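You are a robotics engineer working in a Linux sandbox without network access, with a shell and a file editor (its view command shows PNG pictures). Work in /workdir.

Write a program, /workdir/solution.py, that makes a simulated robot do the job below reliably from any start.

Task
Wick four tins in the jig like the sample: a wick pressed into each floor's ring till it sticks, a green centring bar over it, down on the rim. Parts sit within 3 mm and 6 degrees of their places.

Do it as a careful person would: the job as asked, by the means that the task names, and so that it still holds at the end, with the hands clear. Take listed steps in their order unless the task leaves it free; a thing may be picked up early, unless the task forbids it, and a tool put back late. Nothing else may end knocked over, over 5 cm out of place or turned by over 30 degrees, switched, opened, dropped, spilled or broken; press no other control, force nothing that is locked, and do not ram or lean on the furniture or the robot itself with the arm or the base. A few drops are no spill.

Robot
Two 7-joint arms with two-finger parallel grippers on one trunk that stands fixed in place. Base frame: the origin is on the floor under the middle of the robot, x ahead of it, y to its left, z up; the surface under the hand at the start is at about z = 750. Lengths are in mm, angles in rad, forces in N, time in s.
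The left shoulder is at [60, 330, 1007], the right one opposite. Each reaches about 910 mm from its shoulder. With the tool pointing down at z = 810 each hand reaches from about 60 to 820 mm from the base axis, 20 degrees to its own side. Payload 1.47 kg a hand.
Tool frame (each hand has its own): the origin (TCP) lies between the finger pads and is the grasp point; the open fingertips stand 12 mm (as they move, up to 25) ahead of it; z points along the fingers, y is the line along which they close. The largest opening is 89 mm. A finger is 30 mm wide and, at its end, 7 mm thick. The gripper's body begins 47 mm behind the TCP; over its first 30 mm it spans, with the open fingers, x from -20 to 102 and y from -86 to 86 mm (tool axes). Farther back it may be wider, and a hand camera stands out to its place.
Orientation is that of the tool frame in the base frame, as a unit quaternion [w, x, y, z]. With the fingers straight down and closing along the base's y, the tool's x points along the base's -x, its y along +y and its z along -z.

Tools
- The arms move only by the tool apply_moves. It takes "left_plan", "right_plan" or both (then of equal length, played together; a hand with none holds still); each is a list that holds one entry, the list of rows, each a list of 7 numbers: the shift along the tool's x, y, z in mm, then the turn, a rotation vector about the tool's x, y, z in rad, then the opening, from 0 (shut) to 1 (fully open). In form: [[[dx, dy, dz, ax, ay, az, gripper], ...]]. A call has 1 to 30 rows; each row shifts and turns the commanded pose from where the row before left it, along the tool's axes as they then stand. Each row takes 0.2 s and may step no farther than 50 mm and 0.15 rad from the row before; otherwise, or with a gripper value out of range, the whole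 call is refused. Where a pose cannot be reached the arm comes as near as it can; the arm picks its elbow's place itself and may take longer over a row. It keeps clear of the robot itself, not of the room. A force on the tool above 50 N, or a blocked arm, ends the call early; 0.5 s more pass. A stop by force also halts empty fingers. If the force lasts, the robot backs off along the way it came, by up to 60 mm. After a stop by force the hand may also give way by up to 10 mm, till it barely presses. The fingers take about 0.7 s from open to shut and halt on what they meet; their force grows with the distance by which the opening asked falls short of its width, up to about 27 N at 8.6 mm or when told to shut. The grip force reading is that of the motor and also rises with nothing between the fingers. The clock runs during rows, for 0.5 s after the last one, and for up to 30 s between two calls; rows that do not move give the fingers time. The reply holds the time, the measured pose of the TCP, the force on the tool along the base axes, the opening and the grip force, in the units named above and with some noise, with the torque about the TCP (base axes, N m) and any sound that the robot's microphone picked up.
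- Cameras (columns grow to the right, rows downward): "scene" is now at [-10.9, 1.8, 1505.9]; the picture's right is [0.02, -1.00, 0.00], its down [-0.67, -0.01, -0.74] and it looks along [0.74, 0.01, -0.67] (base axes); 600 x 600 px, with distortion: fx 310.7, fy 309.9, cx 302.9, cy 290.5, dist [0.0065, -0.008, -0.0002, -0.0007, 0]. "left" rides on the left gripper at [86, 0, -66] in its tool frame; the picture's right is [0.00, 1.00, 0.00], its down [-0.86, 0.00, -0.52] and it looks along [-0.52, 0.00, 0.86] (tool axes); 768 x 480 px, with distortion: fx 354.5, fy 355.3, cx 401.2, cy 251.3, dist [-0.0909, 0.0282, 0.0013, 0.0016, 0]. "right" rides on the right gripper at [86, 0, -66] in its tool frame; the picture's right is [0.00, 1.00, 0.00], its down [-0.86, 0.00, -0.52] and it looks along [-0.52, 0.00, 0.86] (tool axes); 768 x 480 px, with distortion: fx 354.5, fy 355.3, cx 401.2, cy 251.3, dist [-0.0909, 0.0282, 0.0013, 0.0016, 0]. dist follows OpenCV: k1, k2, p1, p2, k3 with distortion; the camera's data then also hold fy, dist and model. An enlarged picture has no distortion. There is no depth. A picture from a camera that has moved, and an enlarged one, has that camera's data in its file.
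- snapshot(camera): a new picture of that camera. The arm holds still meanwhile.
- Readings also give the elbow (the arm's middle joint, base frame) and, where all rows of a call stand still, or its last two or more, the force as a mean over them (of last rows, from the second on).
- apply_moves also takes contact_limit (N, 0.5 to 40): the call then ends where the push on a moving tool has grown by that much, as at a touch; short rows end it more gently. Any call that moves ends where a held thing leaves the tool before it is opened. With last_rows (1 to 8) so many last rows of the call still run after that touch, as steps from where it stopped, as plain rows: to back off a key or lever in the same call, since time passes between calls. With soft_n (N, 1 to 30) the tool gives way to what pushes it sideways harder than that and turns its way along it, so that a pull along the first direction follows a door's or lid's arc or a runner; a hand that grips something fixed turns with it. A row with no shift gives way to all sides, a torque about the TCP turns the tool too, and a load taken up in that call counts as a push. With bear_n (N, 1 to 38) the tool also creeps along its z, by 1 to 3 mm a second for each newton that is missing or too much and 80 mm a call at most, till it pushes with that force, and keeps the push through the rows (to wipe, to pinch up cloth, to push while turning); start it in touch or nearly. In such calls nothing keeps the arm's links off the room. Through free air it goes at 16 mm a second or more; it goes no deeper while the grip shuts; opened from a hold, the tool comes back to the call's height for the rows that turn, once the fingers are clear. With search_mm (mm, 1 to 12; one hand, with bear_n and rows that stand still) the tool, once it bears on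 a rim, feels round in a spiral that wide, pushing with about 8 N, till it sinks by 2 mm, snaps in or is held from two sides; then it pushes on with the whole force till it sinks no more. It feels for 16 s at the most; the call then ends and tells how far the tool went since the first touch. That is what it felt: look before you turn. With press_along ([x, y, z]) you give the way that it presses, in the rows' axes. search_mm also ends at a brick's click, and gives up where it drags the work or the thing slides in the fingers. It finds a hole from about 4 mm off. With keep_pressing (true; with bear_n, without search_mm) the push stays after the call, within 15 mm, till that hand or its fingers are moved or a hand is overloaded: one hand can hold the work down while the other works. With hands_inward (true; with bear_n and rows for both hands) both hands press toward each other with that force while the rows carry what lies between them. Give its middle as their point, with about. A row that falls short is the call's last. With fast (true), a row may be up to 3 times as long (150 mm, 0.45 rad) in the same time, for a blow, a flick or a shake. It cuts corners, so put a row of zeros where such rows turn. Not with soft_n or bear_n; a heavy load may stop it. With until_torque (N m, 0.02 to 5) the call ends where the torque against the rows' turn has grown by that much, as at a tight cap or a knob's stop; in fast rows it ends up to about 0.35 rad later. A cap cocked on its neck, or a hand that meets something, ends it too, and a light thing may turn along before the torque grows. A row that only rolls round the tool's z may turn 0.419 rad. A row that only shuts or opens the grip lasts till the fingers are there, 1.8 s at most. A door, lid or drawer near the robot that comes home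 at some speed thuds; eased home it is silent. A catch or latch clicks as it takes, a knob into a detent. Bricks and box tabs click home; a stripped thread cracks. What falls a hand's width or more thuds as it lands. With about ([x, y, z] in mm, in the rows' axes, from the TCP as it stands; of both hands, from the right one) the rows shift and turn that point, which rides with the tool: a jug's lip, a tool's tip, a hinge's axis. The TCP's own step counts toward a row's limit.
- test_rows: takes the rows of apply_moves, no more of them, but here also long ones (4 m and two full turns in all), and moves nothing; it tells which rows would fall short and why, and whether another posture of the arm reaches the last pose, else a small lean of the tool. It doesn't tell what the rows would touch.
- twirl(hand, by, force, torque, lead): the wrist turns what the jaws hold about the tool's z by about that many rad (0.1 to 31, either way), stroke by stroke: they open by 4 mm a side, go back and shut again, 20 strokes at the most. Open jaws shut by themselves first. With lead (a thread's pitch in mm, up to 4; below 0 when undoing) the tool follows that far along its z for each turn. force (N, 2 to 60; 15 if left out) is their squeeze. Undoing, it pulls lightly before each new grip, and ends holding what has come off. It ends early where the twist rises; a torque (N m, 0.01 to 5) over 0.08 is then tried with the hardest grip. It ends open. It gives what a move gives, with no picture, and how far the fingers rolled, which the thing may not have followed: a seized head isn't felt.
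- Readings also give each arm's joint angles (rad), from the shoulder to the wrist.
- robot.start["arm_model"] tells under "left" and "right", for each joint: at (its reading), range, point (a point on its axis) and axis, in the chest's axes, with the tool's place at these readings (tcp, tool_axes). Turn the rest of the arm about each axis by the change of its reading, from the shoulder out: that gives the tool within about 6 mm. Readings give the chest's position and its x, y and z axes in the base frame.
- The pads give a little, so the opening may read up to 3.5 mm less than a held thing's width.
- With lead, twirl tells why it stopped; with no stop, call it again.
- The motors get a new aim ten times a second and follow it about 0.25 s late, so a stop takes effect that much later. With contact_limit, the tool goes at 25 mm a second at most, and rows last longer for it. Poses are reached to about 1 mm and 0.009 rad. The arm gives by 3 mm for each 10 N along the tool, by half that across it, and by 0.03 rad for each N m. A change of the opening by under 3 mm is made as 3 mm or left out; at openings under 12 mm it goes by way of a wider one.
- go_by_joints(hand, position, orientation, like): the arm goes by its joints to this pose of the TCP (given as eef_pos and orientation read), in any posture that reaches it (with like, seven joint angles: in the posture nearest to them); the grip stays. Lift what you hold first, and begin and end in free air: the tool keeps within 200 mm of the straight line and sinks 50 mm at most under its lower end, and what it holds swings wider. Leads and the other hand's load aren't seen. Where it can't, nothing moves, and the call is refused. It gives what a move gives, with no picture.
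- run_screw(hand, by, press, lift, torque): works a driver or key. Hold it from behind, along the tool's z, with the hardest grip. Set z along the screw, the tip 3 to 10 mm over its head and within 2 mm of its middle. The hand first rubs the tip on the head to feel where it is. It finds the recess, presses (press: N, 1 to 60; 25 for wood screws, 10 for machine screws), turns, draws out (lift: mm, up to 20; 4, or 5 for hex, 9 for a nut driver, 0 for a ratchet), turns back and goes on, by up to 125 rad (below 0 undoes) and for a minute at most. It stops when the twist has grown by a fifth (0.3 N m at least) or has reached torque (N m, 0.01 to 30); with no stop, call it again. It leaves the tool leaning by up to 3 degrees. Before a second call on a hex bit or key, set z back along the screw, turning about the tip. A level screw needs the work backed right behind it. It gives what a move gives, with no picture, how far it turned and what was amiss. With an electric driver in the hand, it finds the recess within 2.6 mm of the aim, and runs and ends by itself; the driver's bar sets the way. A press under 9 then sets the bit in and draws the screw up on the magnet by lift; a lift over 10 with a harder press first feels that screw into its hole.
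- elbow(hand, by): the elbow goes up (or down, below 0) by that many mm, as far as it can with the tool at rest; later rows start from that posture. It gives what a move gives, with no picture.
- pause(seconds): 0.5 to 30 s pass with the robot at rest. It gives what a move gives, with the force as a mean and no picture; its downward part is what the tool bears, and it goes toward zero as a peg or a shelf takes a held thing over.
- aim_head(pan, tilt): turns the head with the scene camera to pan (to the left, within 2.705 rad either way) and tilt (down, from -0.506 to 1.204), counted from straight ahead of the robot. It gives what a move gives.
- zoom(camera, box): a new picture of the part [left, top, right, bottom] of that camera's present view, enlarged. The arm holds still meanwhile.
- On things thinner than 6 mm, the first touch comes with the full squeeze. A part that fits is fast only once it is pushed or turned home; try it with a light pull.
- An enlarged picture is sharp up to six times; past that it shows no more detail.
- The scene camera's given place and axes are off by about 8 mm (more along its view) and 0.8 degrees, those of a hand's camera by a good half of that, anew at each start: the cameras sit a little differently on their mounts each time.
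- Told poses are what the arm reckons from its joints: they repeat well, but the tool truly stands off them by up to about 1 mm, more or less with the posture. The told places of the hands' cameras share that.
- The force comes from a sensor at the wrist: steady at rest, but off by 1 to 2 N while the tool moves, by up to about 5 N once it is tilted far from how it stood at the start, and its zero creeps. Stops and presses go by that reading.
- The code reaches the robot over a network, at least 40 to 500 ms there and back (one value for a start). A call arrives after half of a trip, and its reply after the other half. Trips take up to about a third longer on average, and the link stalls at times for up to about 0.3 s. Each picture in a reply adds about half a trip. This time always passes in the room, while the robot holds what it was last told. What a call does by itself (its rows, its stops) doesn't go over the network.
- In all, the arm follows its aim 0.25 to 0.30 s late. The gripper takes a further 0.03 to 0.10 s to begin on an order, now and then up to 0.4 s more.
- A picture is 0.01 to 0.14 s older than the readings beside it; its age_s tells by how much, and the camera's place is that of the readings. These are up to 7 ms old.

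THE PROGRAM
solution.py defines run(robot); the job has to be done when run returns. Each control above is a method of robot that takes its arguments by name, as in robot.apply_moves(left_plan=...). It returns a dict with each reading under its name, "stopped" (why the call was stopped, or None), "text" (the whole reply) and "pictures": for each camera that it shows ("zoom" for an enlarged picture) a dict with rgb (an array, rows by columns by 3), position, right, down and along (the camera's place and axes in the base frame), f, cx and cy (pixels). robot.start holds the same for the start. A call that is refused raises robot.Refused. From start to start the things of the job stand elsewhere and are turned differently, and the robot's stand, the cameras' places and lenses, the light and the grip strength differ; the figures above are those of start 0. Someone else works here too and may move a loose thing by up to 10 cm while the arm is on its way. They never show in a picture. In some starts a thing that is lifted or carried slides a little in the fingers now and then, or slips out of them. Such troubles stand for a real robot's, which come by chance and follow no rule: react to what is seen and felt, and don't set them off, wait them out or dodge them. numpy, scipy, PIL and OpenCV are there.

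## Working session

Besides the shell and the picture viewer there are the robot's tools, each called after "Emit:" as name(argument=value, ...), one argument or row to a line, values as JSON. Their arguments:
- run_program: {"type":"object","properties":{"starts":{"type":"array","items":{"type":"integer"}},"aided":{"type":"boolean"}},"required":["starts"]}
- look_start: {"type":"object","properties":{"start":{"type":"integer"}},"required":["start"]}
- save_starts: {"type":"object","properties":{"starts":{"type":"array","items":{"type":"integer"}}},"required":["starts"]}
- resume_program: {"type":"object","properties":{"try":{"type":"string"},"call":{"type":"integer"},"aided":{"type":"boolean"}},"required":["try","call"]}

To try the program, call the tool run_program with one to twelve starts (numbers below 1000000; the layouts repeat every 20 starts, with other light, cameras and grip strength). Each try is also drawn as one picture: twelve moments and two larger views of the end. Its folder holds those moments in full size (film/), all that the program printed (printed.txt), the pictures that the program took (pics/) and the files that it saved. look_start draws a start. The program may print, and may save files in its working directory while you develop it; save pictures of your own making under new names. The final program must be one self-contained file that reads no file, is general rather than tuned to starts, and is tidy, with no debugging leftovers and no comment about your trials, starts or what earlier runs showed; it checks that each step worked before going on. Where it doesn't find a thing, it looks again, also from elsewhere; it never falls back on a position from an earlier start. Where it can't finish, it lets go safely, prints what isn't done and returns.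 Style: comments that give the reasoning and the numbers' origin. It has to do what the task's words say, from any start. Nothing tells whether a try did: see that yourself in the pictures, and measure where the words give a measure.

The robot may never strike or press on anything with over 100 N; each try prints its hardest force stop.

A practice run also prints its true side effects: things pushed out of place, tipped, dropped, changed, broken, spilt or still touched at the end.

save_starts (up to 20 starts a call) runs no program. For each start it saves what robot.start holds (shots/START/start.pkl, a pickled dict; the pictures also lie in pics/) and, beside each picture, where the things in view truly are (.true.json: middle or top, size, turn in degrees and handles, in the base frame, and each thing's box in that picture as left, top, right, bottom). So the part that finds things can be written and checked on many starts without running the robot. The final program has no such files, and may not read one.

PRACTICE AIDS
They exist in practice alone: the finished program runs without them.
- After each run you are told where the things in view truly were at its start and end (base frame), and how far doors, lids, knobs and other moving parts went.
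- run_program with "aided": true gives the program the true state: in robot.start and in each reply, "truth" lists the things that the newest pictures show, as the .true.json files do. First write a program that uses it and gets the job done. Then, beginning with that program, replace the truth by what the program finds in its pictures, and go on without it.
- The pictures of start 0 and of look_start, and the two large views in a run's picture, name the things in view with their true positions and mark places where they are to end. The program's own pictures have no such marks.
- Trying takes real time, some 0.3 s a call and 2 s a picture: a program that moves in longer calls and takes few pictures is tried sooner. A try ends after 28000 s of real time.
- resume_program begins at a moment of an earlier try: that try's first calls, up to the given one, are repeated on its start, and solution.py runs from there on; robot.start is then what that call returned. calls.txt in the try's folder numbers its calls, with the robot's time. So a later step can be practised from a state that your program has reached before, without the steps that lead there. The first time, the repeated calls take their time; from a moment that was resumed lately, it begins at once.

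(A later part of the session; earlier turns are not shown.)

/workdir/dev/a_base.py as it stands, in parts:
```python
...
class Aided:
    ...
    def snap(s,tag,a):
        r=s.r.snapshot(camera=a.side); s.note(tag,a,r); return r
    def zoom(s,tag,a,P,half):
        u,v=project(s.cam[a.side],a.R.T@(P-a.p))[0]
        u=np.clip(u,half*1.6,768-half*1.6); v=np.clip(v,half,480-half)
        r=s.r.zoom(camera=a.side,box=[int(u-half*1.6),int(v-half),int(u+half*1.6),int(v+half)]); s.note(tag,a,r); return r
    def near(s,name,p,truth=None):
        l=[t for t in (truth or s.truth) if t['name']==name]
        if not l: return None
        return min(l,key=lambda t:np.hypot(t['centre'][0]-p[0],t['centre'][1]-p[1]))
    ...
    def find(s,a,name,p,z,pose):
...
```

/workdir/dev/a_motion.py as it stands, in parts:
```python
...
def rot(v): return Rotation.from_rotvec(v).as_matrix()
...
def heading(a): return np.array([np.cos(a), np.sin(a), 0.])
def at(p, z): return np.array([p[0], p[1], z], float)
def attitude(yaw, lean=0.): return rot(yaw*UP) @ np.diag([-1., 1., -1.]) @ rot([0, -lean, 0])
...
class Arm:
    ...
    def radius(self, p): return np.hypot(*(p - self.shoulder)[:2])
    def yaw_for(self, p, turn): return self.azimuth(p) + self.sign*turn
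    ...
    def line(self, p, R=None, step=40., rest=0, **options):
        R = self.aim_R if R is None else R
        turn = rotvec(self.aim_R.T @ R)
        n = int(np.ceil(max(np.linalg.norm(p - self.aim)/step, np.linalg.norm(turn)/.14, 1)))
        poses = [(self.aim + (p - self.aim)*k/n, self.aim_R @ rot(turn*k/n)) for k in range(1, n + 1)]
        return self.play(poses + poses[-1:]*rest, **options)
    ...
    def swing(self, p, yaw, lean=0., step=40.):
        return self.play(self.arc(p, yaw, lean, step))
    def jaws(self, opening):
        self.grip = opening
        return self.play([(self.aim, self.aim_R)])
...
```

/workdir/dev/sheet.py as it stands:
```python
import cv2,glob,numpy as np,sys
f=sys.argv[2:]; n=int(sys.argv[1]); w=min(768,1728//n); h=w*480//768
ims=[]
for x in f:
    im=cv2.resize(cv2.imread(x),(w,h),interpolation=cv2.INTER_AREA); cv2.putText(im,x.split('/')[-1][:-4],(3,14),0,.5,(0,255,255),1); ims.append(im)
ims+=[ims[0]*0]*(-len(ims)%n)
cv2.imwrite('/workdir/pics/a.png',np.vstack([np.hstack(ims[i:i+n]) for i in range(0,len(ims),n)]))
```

Emit:
run_program(
  starts=[59],
  aided=true,
)

```text
start 59: the program ran to its end; ended at 1230 s after 593 calls; force stops 0; side effects: none; picture: runs/019_start59/film.png
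truly, at the start (base frame, mm): wicking jig middle [515.0, 140.0, 761.0], turned -90.0 degrees; candle tin middle [331.0, 216.0, 771.0], turned -157.0 degrees; tabbed wick middle [523.0, -27.0, 796.0], turned -89.0 degrees; centring bar middle [369.0, 104.0, 758.0], turned 113.0 degrees; candle tin middle [489.0, 405.0, 771.0], turned -144.0 degrees; tabbed wick middle [524.0, -65.0, 796.0], turned -89.0 degrees; centring bar middle [365.0, -165.0, 758.0], turned 75.0 degrees; candle tin middle [482.0, 306.0, 771.0], turned -73.0 degrees; tabbed wick middle [524.0, -103.0, 796.0], turned -89.0 degrees; centring bar middle [427.0, -119.0, 758.0], turned 73.0 degrees; candle tin middle [393.0, 401.0, 771.0], turned 89.0 degrees; tabbed wick middle [525.0, -141.0, 796.0], turned -89.0 degrees; centring bar middle [404.0, -32.0, 758.0], turned 156.0 degrees; wick plate middle [521.0, -84.0, 754.0], turned -89.0 degrees; sample board middle [735.0, 157.0, 793.0], turned -94.0 degrees; spray button middle [825.0, 206.0, 854.0], slid to -0.0 (shut 0.0, open 4.0)
truly, at the end (base frame, mm): wicking jig middle [515.0, 140.0, 761.0], turned -90.0 degrees; candle tin middle [341.0, 241.0, 771.0], turned -127.0 degrees; tabbed wick middle [560.0, 108.0, 796.0], turned -118.0 degrees; centring bar middle [369.0, 104.0, 758.0], turned 113.0 degrees; candle tin middle [562.0, 92.0, 783.0], turned -177.0 degrees; centring bar middle [365.0, -165.0, 758.0], turned 75.0 degrees; candle tin middle [562.0, 187.0, 783.0], turned -81.0 degrees; tabbed wick middle [467.0, 92.0, 803.0], turned -58.0 degrees; centring bar middle [427.0, -119.0, 758.0], turned 73.0 degrees; candle tin middle [467.0, 93.0, 783.0], turned 49.0 degrees; tabbed wick middle [525.0, -142.0, 796.0], turned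 -75.0 degrees; centring bar middle [404.0, -32.0, 758.0], turned 156.0 degrees; sample board middle [735.0, 157.0, 793.0], turned -94.0 degrees; wick plate middle [521.0, -84.0, 754.0], turned -89.0 degrees; spray button middle [825.0, 206.0, 854.0], slid to -0.0 (shut 0.0, open 4.0); spray head middle [825.0, 206.0, 801.0], turned -50.0 degrees
truly, parts that move: spray button slides from 0 (shut) to 4 (open) mm: -0 at the start, -0 to -0 on the way, -0 at the end
1.5x25:1.4/0.5S 1.0x25:0.9/0.2S 2.5x12:2.2/0.9- 2.5x25:2.4/0.7- 2.5x6:2.3/0.4- 2.5x25:2.4/1.0- 1.5x12:1.2/0.3- 4x12:3.5/0.4- 1.5x25:1.3/0.2- 4x6:3.0/0.4- 1.5x25:1.3/0.2- ([515.0, 140.0, 761.0], -90.0, 0)
1.5x25:1.4/0.2- 2.5x25:2.5/0.6- 4x12:3.6/0.4- 2.5x25:2.4/0.2- 2.5x12:2.2/0.2- 1.5x25:1.4/0.2- 1.0x25:0.8/0.4- 4x6:3.2/0.2- 2.5x6:2.0/0.3- 1.5x12:1.1/0.2- 1.5x25:1.4/0.4- ([515.0, 140.0, 761.0], -90.0, 0)
1.5x25:1.6/0.3- 1.5x12:1.4/0.3S 1.0x25:1.1/0.2S 4x12:3.6/0.3- 1.5x25:1.4/0.2- 4x6:3.1/0.2- 2.5x25:2.3/0.5- 1.5x25:1.5/0.6- 2.5x12:2.0/0.5- 2.5x6:1.6/0.2- 2.5x25:2.3/0.3- ([515.0, 140.0, 761.0], -90.0, 0)
1.5x25:-0.1/0.4- 1.0x25:-0.1/0.3- 1.5x12:0.0/0.3- 2.5x6:0.1/0.4- 2.5x12:0.0/0.3- 2.5x25:0.1/0.1- 2.5x25:0.1/0.2- 1.5x25:0.2/0.2- 4x12:0.1/0.3- 1.5x25:0.1/0.1- 4x6:0.2/0.1- ([515.0, 140.0, 761.0], -90.0, 0)
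```

```bash
cd /workdir/runs/019_start59; awk '/PIC x/{c++} c==2' log.txt | cut -c1-220 | sed 's/J=\[[^]]*\]//' | head -24; echo; awk '/PIC x/{c++} c==3' ../018_start59/log.txt | cut -c1-220 | sed 's/J=\[[^]]*\]//' | head -13
```

```text
PIC x
  l t=325.2 n=2 aim=[562.5 187.5 834.3] got=[562.9 187.3 833.7] F=[-0.1 -0.1  0.2] op=2.3  {} None []
  l t=326.9 n=5 aim=[562.5 187.5 828.6] got=[562.5 187.5 828.4] F=[-0.02 -0.12  0.12] op=2.3  {} None []
  l t=332.8 n=26 aim=[562.5 187.5 828.6] got=[563.1 187.2 827.5] F=[ 0.15 -0.13  1.42] op=2.3  {'bear_n': 1.5} None []
  l t=334.9 n=7 aim=[562.5 187.5 834.5] got=[562.6 187.5 833.9] F=[-0.1 -0.3  0. ] op=2.3  {} None []
  l t=336.9 n=3 aim=[562.5 187.5 847.5] got=[562.8 187.6 847. ] F=[-0.3 -0.2  0.3] op=2.3  {} None []
  l t=339.0 n=7 aim=[562.5 187.5 828.5] got=[562.5 187.3 827.9] F=[ 0.2 -0.2  0.2] op=2.3  {} None []
  l t=344.9 n=26 aim=[562.5 187.4 828.3] got=[562.7 187.6 827. ] F=[-0.07 -0.05  1.92] op=2.3  {'bear_n': 2} None []
  l t=345.8 n=1 aim=[562.5 187.5 828. ] got=[562.6 187.6 827. ] F=[ 0.3 -0.1  0.7] op=2.3  {} None []
  l t=347.5 n=5 aim=[562.5 187.5 828. ] got=[563.1 187.3 827. ] F=[-1.93  0.78  7.42] op=2.3  {'bear_n': 8} None []
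  l t=348.6 n=2 aim=[562.5 187.5 827. ] got=[563.9 187.6 826.8] F=[-0.2  0.3  6.1] op=2.3  {} None []
  l t=349.9 n=3 aim=[562.5 187.5 834.5] got=[562.5 187.6 829.4] F=[ 0.1 -0.3  0. ] op=2.3  {} None []
  l t=351.4 n=4 aim=[562.5 187.5 847.5] got=[562.2 187.6 848.2] F=[0.1 0.  0. ] op=2.3  {} None []
  l t=352.8 n=3 aim=[562.5 187.5 834.3] got=[562.7 187.7 833.9] F=[-0.1 -0.5  0.1] op=2.3  {} None []
  l t=354.5 n=5 aim=[562.5 187.5 828.6] got=[562.2 187.5 828.6] F=[ 0.   -0.39 -0.02] op=2.3  {} None []
  l t=360.4 n=26 aim=[562.4 187.5 828.6] got=[563.  187.2 827. ] F=[-0.62  0.11  2.45] op=2.3  {'bear_n': 2.5} None []
  l t=362.5 n=7 aim=[562.4 187.5 834. ] got=[562.3 187.3 833.2] F=[0.2 0.  0.1] op=2.3  {} None []
  l t=363.8 n=3 aim=[562.5 187.5 847. ] got=[562.8 187.5 846.6] F=[ 0.2 -0.2  0.1] op=2.3  {} None []
  l t=365.9 n=7 aim=[562.5 187.5 828. ] got=[562.9 187.3 828.4] F=[-0.2 -0.4  0.1] op=2.3  {} None []
  l t=371.8 n=26 aim=[562.6 187.4 828.1] got=[562.9 187.5 827. ] F=[-0.3  -0.33  2.06] op=2.3  {'bear_n': 2} None []
  l t=372.7 n=1 aim=[562.5 187.5 827.5] got=[562.8 187.5 827. ] F=[ 0.2 -0.5  0.7] op=2.3  {} None []
  l t=374.4 n=5 aim=[562.5 187.5 827.5] got=[563.6 187.3 826.8] F=[-2.44  0.21  7.48] op=2.3  {'bear_n': 8} None []
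  l t=375.5 n=2 aim=[562.5 187.5 826.8] got=[564.1 187.8 826.5] F=[-0.7  0.4  6.3] op=2.3  {} None []
  l t=376.8 n=3 aim=[562.5 187.5 834. ] got=[563.  187.8 829.7] F=[ 0.1 -0.3 -0.1] op=2.3  {} None []

PIC x
  l t=200.0 n=2 aim=[393. 401. 823.] got=[392.3 400.7 822.7] F=[ 0.5 -0.1  0.1] op=2.3  {} None []
  l t=201.9 n=6 aim=[393.  401.  816.4] got=[392.5 400.7 816.3] F=[ 0.14 -0.1  -0.13] op=2.3  {} None []
  l t=206.0 n=17 aim=[392.9 401.  816.4] got=[392.7 400.7 814.8] F=[-0.06 -0.04  1.13] op=2.3  {'bear_n': 1} None []
  l t=207.7 n=5 aim=[392.9 401.  828.8] got=[392.4 400.6 828.2] F=[ 0.1 -0.2 -0.2] op=2.3  {} None []
  l t=208.8 n=2 aim=[393. 401. 823.] got=[392.9 401.  823.2] F=[ 0.1 -0.1 -0.2] op=2.3  {} None []
  l t=210.7 n=6 aim=[393.  401.  816.4] got=[393.2 401.  816.5] F=[ 0.19 -0.09 -0.28] op=2.3  {} None []
  l t=213.2 n=9 aim=[393.1 401.  816.4] got=[393.6 401.  814.9] F=[-0.23 -0.16  1.18] op=2.3  {'bear_n': 1.5} None []
  l t=214.9 n=5 aim=[393.1 401.  828.9] got=[393.8 401.  828. ] F=[ 0.2 -0.2 -0.3] op=2.3  {} None []
  l t=216.0 n=2 aim=[393. 401. 823.] got=[392.7 400.8 822.7] F=[-0.1 -0.2 -0.3] op=2.3  {} None []
  l t=217.9 n=6 aim=[393.  401.  816.4] got=[392.6 400.9 816.3] F=[-0.2  -0.19 -0.16] op=2.3  {} None []
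  l t=220.4 n=9 aim=[392.9 401.  816.4] got=[392.9 401.  814.8] F=[-0.45 -0.14  1.71] op=2.3  {'bear_n': 2} None []
  l t=222.1 n=5 aim=[392.9 401.  828.8] got=[392.3 400.9 828.4] F=[ 0.   0.  -0.4] op=2.3  {} None []
```

```bash
cd /workdir; ls runs/017_start59/pics | grep png | sed -n '33,52p' | tr '\n' ' '; f=$(ls runs/017_start59/pics/*.png | sed -n '33,44p'); python dev/sheet.py 3 $f
```

```text
110_zoom.png 114_zoom.png 117_zoom.png 118_left.png 123_zoom.png 125_zoom.png 130_zoom.png 132_zoom.png 134_zoom.png 137_left.png 141_left.png 142_zoom.png 145_zoom.png 149_zoom.png 150_left.png 154_zoom.png 156_zoom.png 161_zoom.png 163_zoom.png 168_zoom.png 
```

View /workdir/pics/a.png

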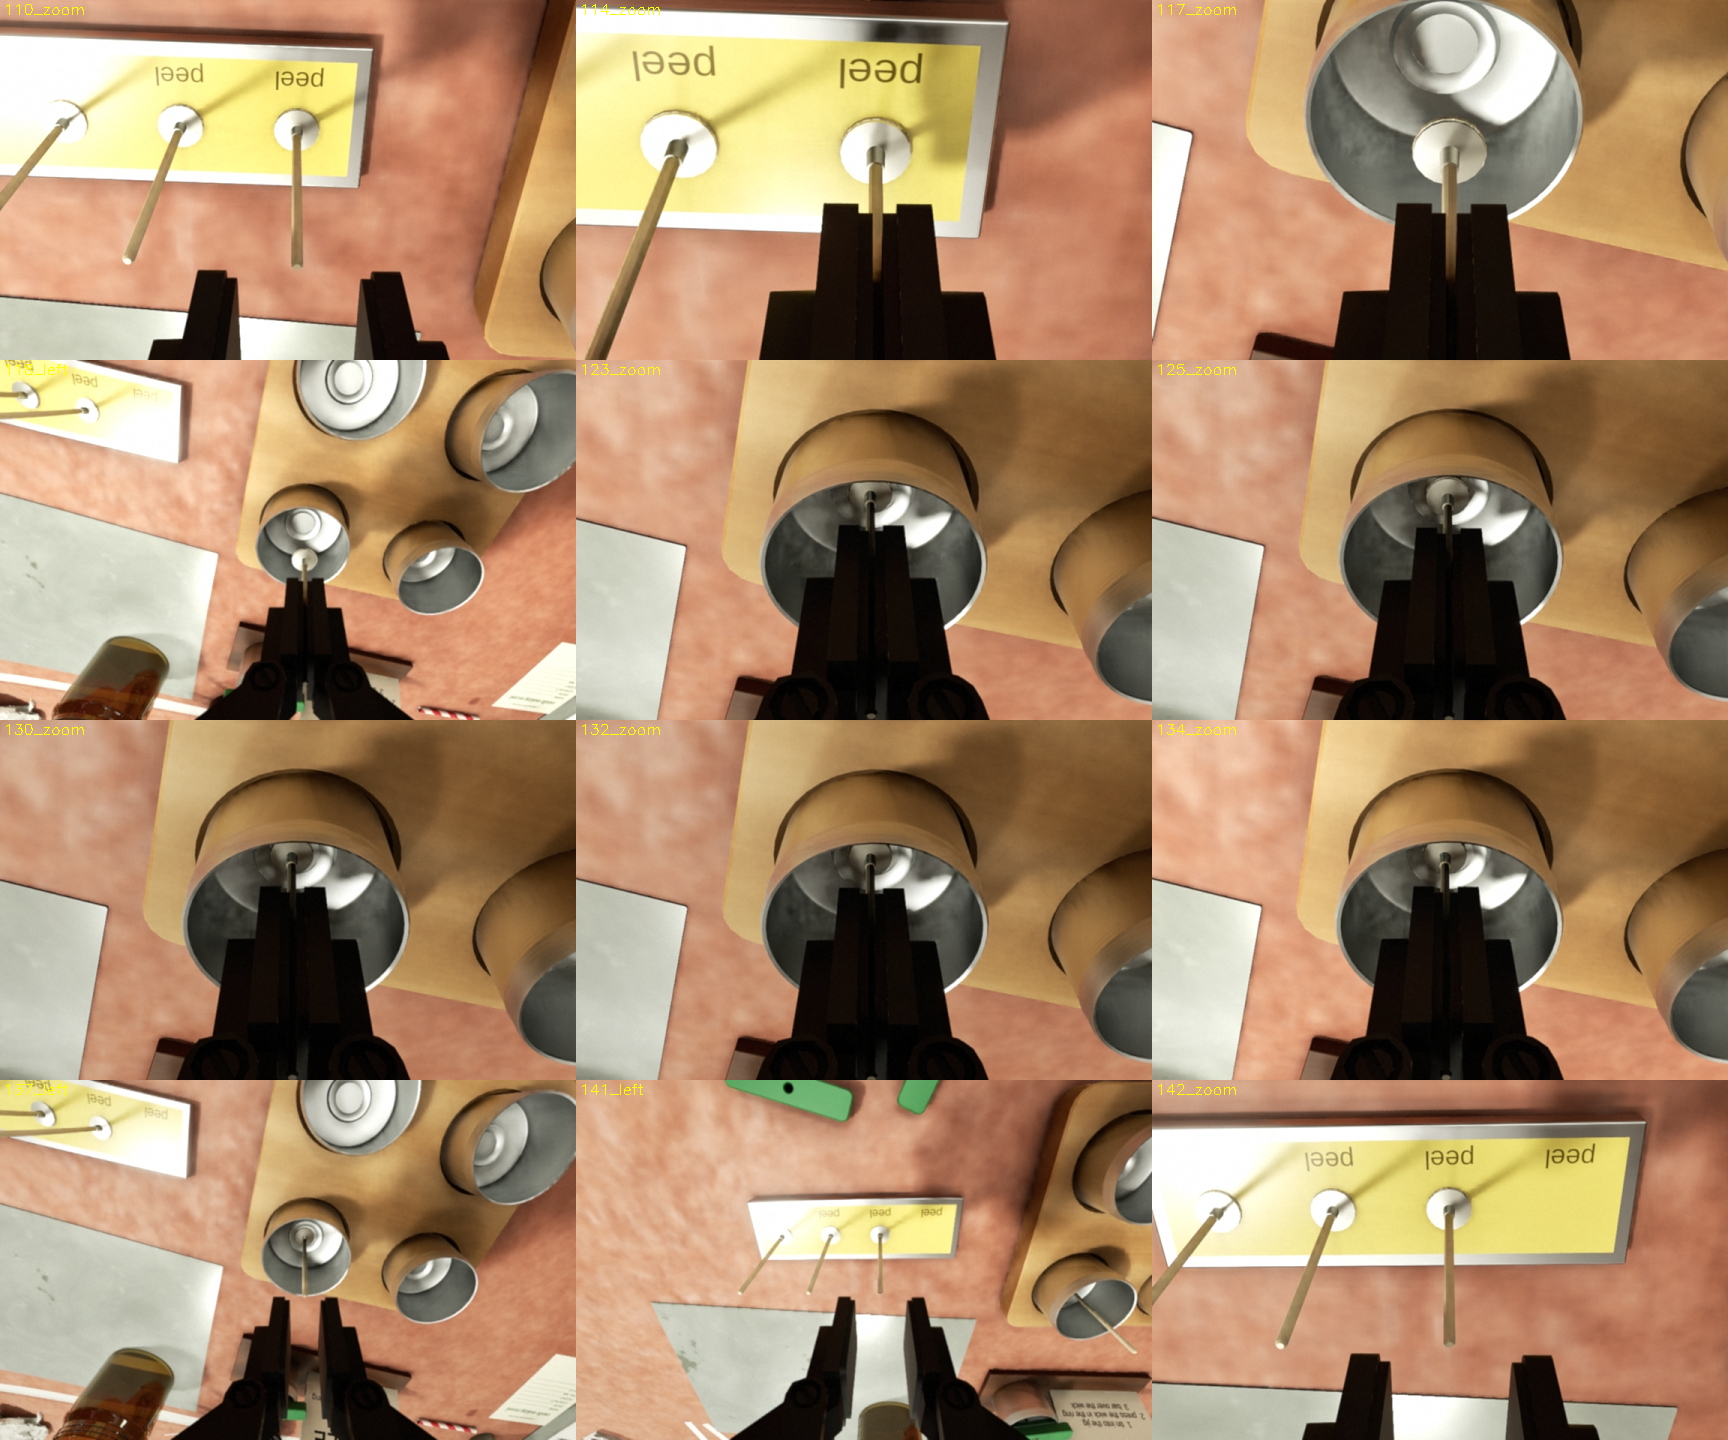

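```bash
cd /workdir && cat > dev/e1.py <<'E'
def run(robot):
    s=Aided(robot); L,Rt=s.L,s.Rt
    T=s.truth
    tins,wicks,bars=[[np.array(t['centre']) for t in T if t['name']==n] for n in('candle tin','tabbed wick','centring bar')]
    park=np.array([230,-560,1080.]); Rt.swing(park,Rt.yaw_for(park,.7))
    wicks.sort(key=L.radius); tins.sort(key=lambda p:-L.radius(p))
    pockets=[np.array([515+i*47.5,140+j*47.5,0]) for i in(1,-1) for j in(-1,1)]
    def live(name,p): return np.array(s.near(name,p,L.reply['truth'])['centre'])
    def put(P): L.line(at(P,822)); L.line(at(P,800),step=1.5,contact_limit=4); L.jaws(.8); L.line(at(P,900))
    for i,(P,t,p) in enumerate(zip(pockets,tins,wicks)):
        L.grip=1.
        t=np.array(s.find(L,'candle tin',t,900,lambda p:(L.yaw_for(p,.7),0))['centre'])
        L.line(at(t,796)); L.jaws(0.); L.line(at(t,910)); L.swing(at(P,910),L.yaw_for(P,.7)); put(P)
        L.grip=.25
        L.swing(at(p,900),L.yaw_for(p,.7)); L.line(at(p,820)); L.jaws(0.); z0=L.p[2]
        R=attitude(L.yaw_for(P,.7))
        L.line(at(p,915)); L.swing(at(P,915),L.yaw_for(P,.7)); L.line(at(P,840)); s.snap('x',L)
        out=[]
        for n,rows in [(1.5,25),(2.5,25),(4,12),(2.5,6),(0,0)]:
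            C=live('candle tin',P)+L.p-live('tabbed wick',P)
            L.line(at(C,z0+14),R,step=5); L.line(at(C,z0+8.3),step=2,rest=2)
            if n: L.line(L.aim,rest=rows,bear_n=n)
            f=L.force; zp=L.p[2]
            L.jaws(.15); L.line(at(P,890)); L.jaws(.85); L.line(at(live('candle tin',P),809)); L.jaws(0.); L.line(at(P,930),step=20)
            L.line(L.aim,R@rot([0,-.9,0]),rest=3); a=s.near('tabbed wick',P,L.reply['truth'])['tilt']; b=s.near('candle tin',P,L.reply['truth'])['tilt']
            L.line(L.aim,R); put(P); c=s.near('tabbed wick',P,L.reply['truth'])['tilt']
            out.append(f'{n}x{rows}:{f[2]:.1f}/{np.hypot(*f[:2]):.1f} {a}/{b}/{c}')
            if c>3 or not n: break
            L.jaws(.2); L.line(at(live('tabbed wick',P),827),step=20); L.jaws(0.); z0=L.p[2]-7
            for j in range(2):
                L.line(L.aim,rest=4,bear_n=8); L.line(L.aim,R@rot([0,.02*(-1)**j,0]),rest=1); L.line(at(L.aim,z0+8),R,step=3)
            L.line(at(P,z0+27),step=5)
            if live('candle tin',P)[2]>785: out.append('(still)'); L.line(at(P,z0+8),step=3); L.jaws(.2); L.line(at(P,900)); break
        print(' | '.join(out))
E
cat dev/a_motion.py dev/a_base.py dev/e1.py > solution.py
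```

```text
(no output)
```

Emit:
run_program(
  starts=[59],
  aided=true,
)

```text
start 59: the program ran to its end; ended at 438 s after 258 calls; force stops 0; side effects: none; picture: runs/020_start59/film.png
truly, at the start (base frame, mm): wicking jig middle [515.0, 140.0, 761.0], turned -90.0 degrees; candle tin middle [331.0, 216.0, 771.0], turned -157.0 degrees; tabbed wick middle [523.0, -27.0, 796.0], turned -89.0 degrees; centring bar middle [369.0, 104.0, 758.0], turned 113.0 degrees; candle tin middle [489.0, 405.0, 771.0], turned -144.0 degrees; tabbed wick middle [524.0, -65.0, 796.0], turned -89.0 degrees; centring bar middle [365.0, -165.0, 758.0], turned 75.0 degrees; candle tin middle [482.0, 306.0, 771.0], turned -73.0 degrees; tabbed wick middle [524.0, -103.0, 796.0], turned -89.0 degrees; centring bar middle [427.0, -119.0, 758.0], turned 73.0 degrees; candle tin middle [393.0, 401.0, 771.0], turned 89.0 degrees; tabbed wick middle [525.0, -141.0, 796.0], turned -89.0 degrees; centring bar middle [404.0, -32.0, 758.0], turned 156.0 degrees; wick plate middle [521.0, -84.0, 754.0], turned -89.0 degrees; sample board middle [735.0, 157.0, 793.0], turned -94.0 degrees; spray button middle [825.0, 206.0, 854.0], slid to -0.0 (shut 0.0, open 4.0)
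truly, at the end (base frame, mm): wicking jig middle [513.0, 140.0, 761.0], turned -90.0 degrees; candle tin middle [465.0, 187.0, 783.0], turned -154.0 degrees; tabbed wick middle [541.0, 85.0, 800.0], turned -76.0 degrees; centring bar middle [369.0, 104.0, 758.0], turned 113.0 degrees; candle tin middle [562.0, 93.0, 783.0], turned -179.0 degrees; centring bar middle [365.0, -165.0, 758.0], turned 75.0 degrees; candle tin middle [562.0, 188.0, 783.0], turned -84.0 degrees; tabbed wick middle [445.0, 87.0, 800.0], turned -74.0 degrees; centring bar middle [427.0, -119.0, 758.0], turned 73.0 degrees; candle tin middle [467.0, 92.0, 783.0], turned 43.0 degrees; tabbed wick middle [486.0, 197.0, 800.0], turned -57.0 degrees; centring bar middle [404.0, -32.0, 758.0], turned 156.0 degrees; sample board middle [735.0, 157.0, 793.0], turned -94.0 degrees; wick plate middle [520.0, -84.0, 754.0], turned -89.0 degrees; spray button middle [825.0, 206.0, 854.0], slid to -0.0 (shut 0.0, open 4.0); spray head middle [825.0, 206.0, 801.0], turned -50.0 degrees
truly, parts that move: spray button slides from 0 (shut) to 4 (open) mm: -0 at the start, -0 to -0 on the way, -0 at the end
1.5x25:1.4/0.5 52/51/0 | 2.5x25:2.5/0.2 85/52/34
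1.5x25:1.5/0.1 47/47/0 | 2.5x25:2.4/0.3 86/51/35
1.5x25:1.5/0.2 52/52/0 | 2.5x25:2.3/0.5 52/52/0 | 4x12:3.9/0.7 86/52/34
1.5x25:1.5/0.2 51/52/0 | 2.5x25:2.4/0.4 86/51/35
```

```bash
cd /workdir && cat > dev/e1.py <<'E'
def run(robot):
    s=Aided(robot); L,Rt=s.L,s.Rt
    T=s.truth
    tins,wicks,bars=[[np.array(t['centre']) for t in T if t['name']==n] for n in('candle tin','tabbed wick','centring bar')]
    park=np.array([230,-560,1080.]); Rt.swing(park,Rt.yaw_for(park,.7))
    wicks.sort(key=L.radius); tins.sort(key=lambda p:-L.radius(p))
    pockets=[np.array([515+i*47.5,140+j*47.5,0]) for i in(1,-1) for j in(-1,1)]
    def lv(name,p): return s.near(name,p,L.reply['truth'])
    def live(name,p): return np.array(lv(name,p)['centre'])
    def put(P): L.line(at(P,822)); L.line(at(P,800),step=1.5,contact_limit=4); L.jaws(.8); L.line(at(P,900))
    rng=np.random.default_rng(1)
    for i,(P,t,p) in enumerate(zip(pockets,tins,wicks)):
        L.grip=1.
        t=np.array(s.find(L,'candle tin',t,900,lambda p:(L.yaw_for(p,.7),0))['centre'])
        L.line(at(t,796)); L.jaws(0.); L.line(at(t,910)); L.swing(at(P,910),L.yaw_for(P,.7)); put(P)
        L.grip=.25
        L.swing(at(p,900),L.yaw_for(p,.7)); L.line(at(p,820)); L.jaws(0.); z0=L.p[2]
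        R=attitude(L.yaw_for(P,.7))
        L.line(at(p,915)); L.swing(at(P,915),L.yaw_for(P,.7)); L.line(at(P,840)); s.snap('x',L)
        out=[]; C=live('candle tin',P)
        for k,(n,rows) in enumerate([[(1,5),(.0,0),(1,10),(2.5,25)][i],(1.2,25),(2.5,25),(1.2,25),(4,25),(1.2,25),(2.5,10)]):
            L.line(at(C,z0+14),R,step=5); L.line(at(C,z0+8.3),step=2,rest=2); tl=lv('tabbed wick',P)['tilt']
            if n: L.line(L.aim,rest=rows,bear_n=n)
            f=L.force; zp=L.p[2]
            L.jaws(.15); L.line(at(C,z0+19),step=5)
            if k==0: s.zoom('nudge0',L,at(C,795),110)
            L.line(L.aim+R[:,1]*9,step=2,rest=1); a=lv('tabbed wick',P)['tilt']; b=lv('candle tin',P)['tilt']; fn=L.force
            if k==0: s.zoom('nudge1',L,at(C,795),110)
            L.line(at(C,z0+19),step=2,rest=1); c=lv('tabbed wick',P)['tilt']
            out.append(f'{n}x{rows}:{f[2]:.1f}/{np.hypot(*f[:2]):.1f} t{tl} {a}/{b}')
            if c>3: break
            L.line(at(C,z0+7.5),step=5); L.jaws(0.); z0=L.p[2]-7
            if b>0:
                for j in range(4):
                    L.line(at(C,z0+13),step=2)
                    if live('candle tin',P)[2]<785: out.append(f'torn{j}'); break
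                    L.line(at(C,z0+12)+heading(j*2.)*2.,step=1)
            L.line(at(C,z0+27),step=5)
            if live('candle tin',P)[2]>785: out.append('(still)')
        L.line(at(C,z0+8),step=3); L.jaws(.2); L.line(at(P,900))
        print(' | '.join(out))
E
cat dev/a_motion.py dev/a_base.py dev/e1.py > solution.py
```

```text
(no output)
```

Emit:
run_program(
  starts=[59],
  aided=true,
)

```text
start 59: the program ran to its end; ended at 646 s after 372 calls; force stops 0; side effects: none; picture: runs/021_start59/film.png
truly, at the start (base frame, mm): wicking jig middle [515.0, 140.0, 761.0], turned -90.0 degrees; candle tin middle [331.0, 216.0, 771.0], turned -157.0 degrees; tabbed wick middle [523.0, -27.0, 796.0], turned -89.0 degrees; centring bar middle [369.0, 104.0, 758.0], turned 113.0 degrees; candle tin middle [489.0, 405.0, 771.0], turned -144.0 degrees; tabbed wick middle [524.0, -65.0, 796.0], turned -89.0 degrees; centring bar middle [365.0, -165.0, 758.0], turned 75.0 degrees; candle tin middle [482.0, 306.0, 771.0], turned -73.0 degrees; tabbed wick middle [524.0, -103.0, 796.0], turned -89.0 degrees; centring bar middle [427.0, -119.0, 758.0], turned 73.0 degrees; candle tin middle [393.0, 401.0, 771.0], turned 89.0 degrees; tabbed wick middle [525.0, -141.0, 796.0], turned -89.0 degrees; centring bar middle [404.0, -32.0, 758.0], turned 156.0 degrees; wick plate middle [521.0, -84.0, 754.0], turned -89.0 degrees; sample board middle [735.0, 157.0, 793.0], turned -94.0 degrees; spray button middle [825.0, 206.0, 854.0], slid to -0.0 (shut 0.0, open 4.0)
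truly, at the end (base frame, mm): wicking jig middle [515.0, 114.0, 761.0], turned -82.0 degrees; candle tin middle [375.0, 223.0, 771.0], turned -164.0 degrees; tabbed wick middle [570.0, 74.0, 803.0], turned -77.0 degrees; centring bar middle [369.0, 104.0, 758.0], turned 113.0 degrees; candle tin middle [569.0, 74.0, 783.0], turned -173.0 degrees; centring bar middle [365.0, -165.0, 758.0], turned 75.0 degrees; candle tin middle [555.0, 168.0, 783.0], turned -77.0 degrees; tabbed wick middle [476.0, 58.0, 803.0], turned -67.0 degrees; centring bar middle [427.0, -119.0, 758.0], turned 73.0 degrees; candle tin middle [476.0, 59.0, 783.0], turned 53.0 degrees; tabbed wick middle [464.0, 141.0, 771.0], turned 27.0 degrees; centring bar middle [404.0, -32.0, 758.0], turned 156.0 degrees; sample board middle [735.0, 157.0, 793.0], turned -94.0 degrees; wick plate middle [521.0, -84.0, 754.0], turned -89.0 degrees; spray button middle [825.0, 206.0, 854.0], slid to -0.0 (shut 0.0, open 4.0); spray head middle [825.0, 206.0, 801.0], turned -50.0 degrees
truly, parts that move: spray button slides from 0 (shut) to 4 (open) mm: -0 at the start, -0 to -0 on the way, -0 at the end
1x5:0.7/0.1 t0 4/0 | 1.2x25:1.2/0.2 t0 4/0 | 2.5x25:2.4/0.5 t0 5/0 | 1.2x25:1.1/0.3 t0 5/0 | 4x25:3.8/0.9 t0 5/0 | 1.2x25:1.2/0.1 t0 4/0 | 2.5x10:2.4/0.0 t0 4/0
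0.0x0:-0.3/0.3 t0 5/0 | 1.2x25:1.1/0.2 t0 4/0 | 2.5x25:2.5/0.6 t0 4/0 | 1.2x25:1.2/0.2 t0 5/0 | 4x25:3.8/1.4 t0 5/0 | 1.2x25:1.3/0.2 t0 5/0 | 2.5x10:2.3/0.3 t0 5/0
1x10:0.9/0.2 t0 5/0 | 1.2x25:1.2/0.3 t0 3/0 | 2.5x25:2.4/0.5 t0 4/0 | 1.2x25:1.2/0.1 t0 3/0 | 4x25:3.7/1.1 t0 4/0 | 1.2x25:1.1/0.5 t0 4/0 | 2.5x10:2.1/0.1 t0 4/0
2.5x25:2.8/2.3 t0 0/0 | 1.2x25:1.3/0.1 t0 0/0 | 2.5x25:2.3/0.4 t0 5/0 | 1.2x25:1.2/0.2 t0 4/0 | 4x25:3.7/0.1 t0 5/0 | 1.2x25:1.2/0.1 t0 4/0 | 2.5x10:2.5/0.3 t0 5/0
```

```bash
cd /workdir/runs/021_start59; python - <<'E'
import json
for i,l in enumerate(open('meta.jsonl')):
    m=json.loads(l)
    print(i,m['tag'],m['t'],m['p'],[(t['name'][-4:],t['centre']) for t in m['truth'] if t['name'] in('wicking jig',) or (t['name']=='candle tin' and t['centre'][0]<400 and t['centre'][1]<300)])
E
awk '/PIC candle tin hover/{c++} c==4' log.txt | cut -c1-250 | sed 's/J=\[[^]]*\]//' | head -14; cd /workdir;  python dev/sheet.py 4 $(ls runs/021_start59/pics/*zoom.png | head -8)
```

```text
0 candle tin hover 7.8 [489.0, 404.8, 900.4] [(' jig', [515.0, 140.0, 761.0]), (' tin', [331.0, 216.0, 771.0])]
1 x 30.0 [562.8, 92.2, 840.2] [(' jig', [515.0, 140.0, 761.0]), (' tin', [331.0, 216.0, 771.0])]
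2 nudge0 37.4 [563.4, 93.4, 838.0] [(' jig', [515.0, 140.0, 761.0]), (' tin', [331.0, 216.0, 771.0])]
3 nudge1 39.5 [561.2, 102.5, 837.9] [(' jig', [515.0, 140.0, 761.0]), (' tin', [331.0, 216.0, 771.0])]
4 candle tin hover 164.9 [481.9, 305.4, 899.9] [(' jig', [515.0, 140.0, 761.0]), (' tin', [331.0, 216.0, 771.0])]
5 x 188.3 [562.7, 187.9, 840.1] [(' jig', [515.0, 140.0, 761.0]), (' tin', [331.0, 216.0, 771.0])]
6 nudge0 193.8 [563.5, 188.5, 839.5] [(' jig', [515.0, 140.0, 761.0]), (' tin', [331.0, 216.0, 771.0])]
7 nudge1 195.9 [558.9, 196.1, 838.8] [(' jig', [515.0, 140.0, 761.0]), (' tin', [331.0, 216.0, 771.0])]
8 candle tin hover 322.7 [392.7, 401.1, 899.7] [(' jig', [515.0, 140.0, 761.0]), (' tin', [331.0, 216.0, 771.0])]
9 x 346.2 [467.9, 92.5, 840.2] [(' jig', [515.0, 140.0, 761.0]), (' tin', [331.0, 216.0, 771.0])]
10 nudge0 354.6 [467.7, 92.0, 838.8] [(' jig', [515.0, 140.0, 761.0]), (' tin', [331.0, 216.0, 771.0])]
11 nudge1 356.8 [466.5, 100.6, 838.8] [(' jig', [515.0, 140.0, 761.0]), (' tin', [331.0, 216.0, 771.0])]
12 candle tin hover 481.7 [331.0, 216.4, 899.9] [(' jig', [515.0, 140.0, 761.0]), (' tin', [331.0, 216.0, 771.0])]
13 x 506.3 [467.3, 187.4, 839.8] [(' jig', [515.0, 140.0, 761.0]), (' tin', [375.0, 223.0, 771.0])]
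14 nudge0 520.9 [468.2, 92.6, 837.2] [(' jig', [515.0, 114.0, 761.0]), (' tin', [375.0, 223.0, 771.0])]
15 nudge1 523.0 [465.5, 101.1, 837.2] [(' jig', [515.0, 114.0, 761.0]), (' tin', [375.0, 223.0, 771.0])]
PIC candle tin hover
  l t=483.3 n=3 aim=[331. 216. 796.] got=[332.4 216.2 800.4] F=[-0.7  2.7 11.4] op=90.1  {} None []
  l t=485.0 n=1 aim=[331.2 216.  796.7] got=[330.5 216.1 796. ] F=[-0.18  0.67  3.43] op=0.0  {} None []
  l t=486.3 n=3 aim=[331. 216. 910.] got=[330.1 216.6 908.5] F=[0.1 0.1 0.2] op=0.0  {} None []
  l t=487.9 n=4 aim=[467.5 187.5 910. ] got=[468.  187.6 909.3] F=[0.1 0.  0. ] op=0.0  {} None []
  l t=489.2 n=3 aim=[467.5 187.5 822. ] got=[467.2 186.9 822. ] F=[0.4 0.  0.1] op=0.0  {} None []
  l t=492.9 n=15 aim=[467.5 187.5 800. ] got=[467.4 187.2 799. ] F=[ 0.3 -0.4 -0.2] op=0.0  {'contact_limit': 4} None []
  l t=494.4 n=1 aim=[467.5 187.4 799.8] got=[467.6 187.2 799.1] F=[ 0.38 -0.2  -0.14] op=71.1  {} None []
  l t=495.7 n=3 aim=[467.5 187.5 900. ] got=[466.8 187.6 899.7] F=[ 0.2  0.  -0.5] op=71.1  {} None []
  l t=498.5 n=10 aim=[ 525. -141.  900.] got=[ 524.5 -141.2  900. ] F=[0.3 0.  0.3] op=22.0  {} None []
  l t=500.0 n=3 aim=[ 525. -141.  820.] got=[ 524.4 -141.3  819.2] F=[ 0.  -0.3 -0.2] op=22.0  {} None []
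  l t=501.1 n=1 aim=[ 524.9 -141.   819.9] got=[ 524.5 -141.4  819.3] F=[ 0.04 -0.19  0.06] op=2.3  {} None []
  l t=502.5 n=3 aim=[ 525. -141.  915.] got=[ 524.4 -141.4  914.8] F=[ 0.1 -0.2  0.4] op=2.3  {} None []
  l t=505.2 n=10 aim=[467.5 187.5 915. ] got=[467.  187.9 914.3] F=[ 0.2 -0.2 -0.2] op=2.3  {} None []
```

View /workdir/pics/a.png

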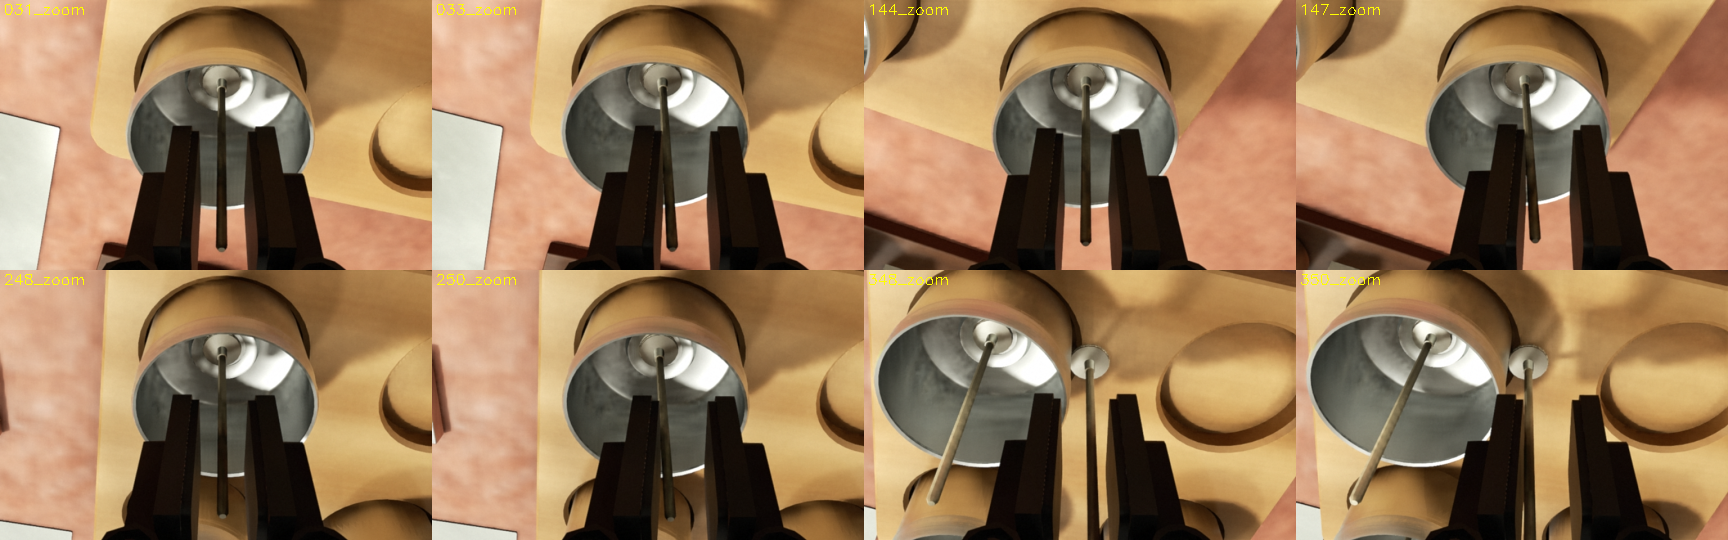

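```bash
cd /workdir && cat > dev/e1.py <<'E'
def run(robot):
    s=Aided(robot); L,Rt=s.L,s.Rt
    T=s.truth
    tins,wicks,bars=[[np.array(t['centre']) for t in T if t['name']==n] for n in('candle tin','tabbed wick','centring bar')]
    park=np.array([230,-560,1080.]); Rt.swing(park,Rt.yaw_for(park,.7))
    wicks.sort(key=L.radius); tins.sort(key=lambda p:-L.radius(p))
    def lv(name,p): return s.near(name,p,L.reply['truth'])
    def live(name,p): return np.array(lv(name,p)['centre'])
    plans=[[1.2]*6,[2.5,2.5,4,4,8,1.2,1.2],[4,1.2,8,1.2,2.5,.7],[.5,.7,1.2,2,3,6]]
    for C,p,plan in list(zip(tins,wicks,plans))[:4]:
        L.grip=.25
        L.swing(at(p,900),L.yaw_for(p,.7)); L.line(at(p,820)); L.jaws(0.); z0=L.p[2]
        L.line(at(p,900)); L.swing(at(C,900),L.yaw_for(C,.7)); s.snap('x',L); C=live('candle tin',C); L.line(at(C,835)); R=attitude(L.yaw_for(C,.7))
        out=[]
        def pull():
            L.line(at(L.aim,z0+9),step=3); return live('candle tin',C)[2]>775
        for k,n in enumerate(plan):
            C=live('candle tin',C)
            L.line(at(C,z0+15),R,step=5); L.line(at(C,z0-3.6),step=2,rest=2)
            L.line(L.aim,rest=20,bear_n=n); f=L.force; zp=L.p[2]
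            stuck=pull(); o=f'{n}:{f[2]:.1f}{"S" if stuck else "-"}'
            for d in ([0,6,7,8,9,11] if plan is plans[0] else [0,7,9,12]):
                if not stuck: break
                L.line(at(C,zp+.5),step=3); L.jaws(.15); L.line(at(C,zp+12),step=5); a=b=0
                if d:
                    L.line(L.aim+R[:,1]*d,step=2,rest=1); a=lv('tabbed wick',C)['tilt']; b=lv('candle tin',C)['tilt']
                    L.line(at(C,zp+12),step=3)
                L.line(at(C,zp+.3),step=5); L.jaws(0.); z0=L.p[2]+5.2
                stuck=pull(); o+=f' [{d}:{a}/{b}{"S" if stuck else "-"}]'
            out.append(o)
            if stuck: break
        print(' | '.join(out))
        L.line(at(C,z0-4),step=2); L.jaws(.2); L.line(at(C,900))
E
cat dev/a_motion.py dev/a_base.py dev/e1.py > solution.py
```

```text
(no output)
```

Emit:
run_program(
  starts=[59],
  aided=true,
)

```text
start 59: the program crashed; ended at 338 s after 155 calls; force stops 0; side effects: none; picture: runs/022_start59/film.png
truly, at the start (base frame, mm): wicking jig middle [515.0, 140.0, 761.0], turned -90.0 degrees; candle tin middle [331.0, 216.0, 771.0], turned -157.0 degrees; tabbed wick middle [523.0, -27.0, 796.0], turned -89.0 degrees; centring bar middle [369.0, 104.0, 758.0], turned 113.0 degrees; candle tin middle [489.0, 405.0, 771.0], turned -144.0 degrees; tabbed wick middle [524.0, -65.0, 796.0], turned -89.0 degrees; centring bar middle [365.0, -165.0, 758.0], turned 75.0 degrees; candle tin middle [482.0, 306.0, 771.0], turned -73.0 degrees; tabbed wick middle [524.0, -103.0, 796.0], turned -89.0 degrees; centring bar middle [427.0, -119.0, 758.0], turned 73.0 degrees; candle tin middle [393.0, 401.0, 771.0], turned 89.0 degrees; tabbed wick middle [525.0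, -141.0, 796.0], turned -89.0 degrees; centring bar middle [404.0, -32.0, 758.0], turned 156.0 degrees; wick plate middle [521.0, -84.0, 754.0], turned -89.0 degrees; sample board middle [735.0, 157.0, 793.0], turned -94.0 degrees; spray button middle [825.0, 206.0, 854.0], slid to -0.0 (shut 0.0, open 4.0)
truly, at the end (base frame, mm): wicking jig middle [515.0, 140.0, 761.0], turned -90.0 degrees; candle tin middle [331.0, 216.0, 771.0], turned -157.0 degrees; tabbed wick middle [482.0, 402.0, 791.0], turned -52.0 degrees; centring bar middle [369.0, 104.0, 758.0], turned 113.0 degrees; candle tin middle [483.0, 402.0, 771.0], turned -147.0 degrees; tabbed wick middle [543.0, 97.0, 800.0], turned -41.0 degrees; centring bar middle [365.0, -165.0, 758.0], turned 75.0 degrees; candle tin middle [482.0, 306.0, 771.0], turned -73.0 degrees; tabbed wick middle [526.0, -105.0, 796.0], turned -83.0 degrees; centring bar middle [427.0, -119.0, 758.0], turned 73.0 degrees; candle tin middle [395.0, 401.0, 771.0], turned 89.0 degrees; tabbed wick middle [525.0, -141.0, 796.0], turned -89.0 degrees; centring bar middle [404.0, -32.0, 758.0], turned 156.0 degrees; record card middle [698.0, 464.0, 751.0], turned -88.0 degrees; instruction card middle [734.0, 613.0, 752.0], turned -90.0 degrees; paper straw middle [795.0, 366.0, 754.0], turned -92.0 degrees
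truly, parts that move: spray button slides from 0 (shut) to 4 (open) mm: -0 at the start, -0 to -0 on the way, -0 at the end
1.2:1.4S [0:0/0S] [6:0/0S] [7:1/0-] | 1.2:1.1S [0:0/0S] [6:0/0S] [7:0/0S] [8:3/0-] | 1.2:1.4- | 1.2:1.1- | 1.2:1.0- | 1.2:1.0-
2.5:-0.1- | 2.5:-0.1- | 4:-0.0- | 4:0.0- | 8:4.1- | 1.2:-0.1- | 1.2:0.1-
Traceback (most recent call last):
  File "solution.py", line 242, in run
    L.line(L.aim,rest=20,bear_n=n); f=L.force; zp=L.p[2]
    ~~~~~~^^^^^^^^^^^^^^^^^^^^^^^^
  File "solution.py", line 72, in line
    return self.play(poses + poses[-1:]*rest, **options)
           ~~~~~~~~~^^^^^^^^^^^^^^^^^^^^^^^^^^^^^^^^^^^^
  File "solution.py", line 45, in play
    self.read(self.robot.apply_moves(**{self.side + '_plan': [self.rows(part)]}, **options))
              ~~~~~~~~~~~~~~~~~~~~~~^^^^^^^^^^^^^^^^^^^^^^^^^^^^^^^^^^^^^^^^^^^^^^^^^^^^^^^
Refused: 0.7 is not a number from 1 to 38
```

```bash
cd /workdir && grep -n "left the tool" runs/022_start59/log.txt | cut -c1-330; cat > dev/e1.py <<'E'
def run(robot):
    s=Aided(robot); L,Rt=s.L,s.Rt
    T=s.truth
    tins,wicks,bars=[[np.array(t['centre']) for t in T if t['name']==n] for n in('candle tin','tabbed wick','centring bar')]
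    park=np.array([230,-560,1080.]); Rt.swing(park,Rt.yaw_for(park,.7))
    wicks.sort(key=L.radius); tins.sort(key=lambda p:-L.radius(p))
    def lv(name,p): return s.near(name,p,L.reply['truth'])
    def live(name,p): return np.array(lv(name,p)['centre'])
    plans=[[8,8,1.2,1.2],[4,4,4,1.2],[15,15,1.2,1.2],[2.5,2.5,2.5,1.2]]
    for C,p,plan in list(zip(tins,wicks,plans))[:4]:
        L.grip=.25
        L.swing(at(p,915),L.yaw_for(p,.7)); s.snap('x',L); p=live('tabbed wick',p); L.line(at(p,820)); L.jaws(0.); z0=L.p[2]
        L.line(at(p,915)); L.swing(at(C,915),L.yaw_for(C,.7)); s.snap('x',L); L.line(at(C,870)); C=live('candle tin',C); L.line(at(C,835)); R=attitude(L.yaw_for(C,.7))
        if L.opening<1: print('lost'); L.line(at(C,915)); continue
        out=[]
        def pull():
            L.line(at(L.aim,z0+9),step=3); return live('candle tin',C)[2]>775
        for k,n in enumerate(plan):
            C=live('candle tin',C)
            L.line(at(C,z0+15),R,step=5); L.line(at(C,z0-3.6),step=2,rest=2)
            L.line(L.aim,rest=20,bear_n=n); f=L.force; zp=L.p[2]
            stuck=pull(); o=f'{n}:{f[2]:.1f}/{np.hypot(*f[:2]):.1f}{"S" if stuck else "-"}'
            if stuck:
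                L.line(at(C,860)); 
                for a in (.3,.6,1.):
                    L.line(L.aim,R@rot([0,-a,0]),rest=3); o+=f" <{lv('tabbed wick',C)['tilt']}/{lv('candle tin',C)['tilt']}>"
                    if lv('candle tin',C)['centre'][2]<780: break
                L.line(L.aim,R); stuck=lv('candle tin',C)['centre'][2]>780
                if not stuck: out.append(o); break
            for d in [7,9,12]:
                if not stuck: break
                L.line(at(C,zp+.8),step=3); L.jaws(.15); L.line(at(C,zp+12),step=5); a=b=0
                L.line(L.aim+R[:,1]*d,step=2,rest=1); a=lv('tabbed wick',C)['tilt']; b=lv('candle tin',C)['tilt']
                L.line(at(C,zp+12),step=3)
                L.line(at(C,zp+.3),step=5); L.jaws(0.); z0=L.p[2]+5.2
                stuck=pull(); o+=f' [{d}:{a}/{b}{"S" if stuck else "-"}]'
            out.append(o)
            if stuck: break
        print(' | '.join(out))
        L.line(at(C,z0-4),step=2); L.jaws(.2); L.line(at(C,915))
E
cat dev/a_motion.py dev/a_base.py dev/e1.py > solution.py
```

```text
92:  l t=167.4 n=11 aim=[482. 306. 900.] got=[530.9 175.4 900.2] F=[ 0.1 -0.3  0. ] op=0.0 J=[0.452, 0.157, -0.141, 2.054, 0.03, 0.929, -2.461] {} stopped in row 7 (left hand): the held thing left the tool; the commanded pose is now the measured one ['stopped in row 7 (left hand): the held thing left the tool; the commanded pose
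129:  l t=267.5 n=3 aim=[ 524. -103.  900.] got=[ 523.8 -103.9  899.7] F=[-0.1 -0.2  0. ] op=0.0 J=[0.66, 0.627, 0.131, 1.365, -0.089, 1.154, -2.391] {} stopped in row 3 (left hand): the held thing left the tool; the commanded pose is now the measured one ['stopped in row 3 (left hand): the held thing left the tool; the commande
```

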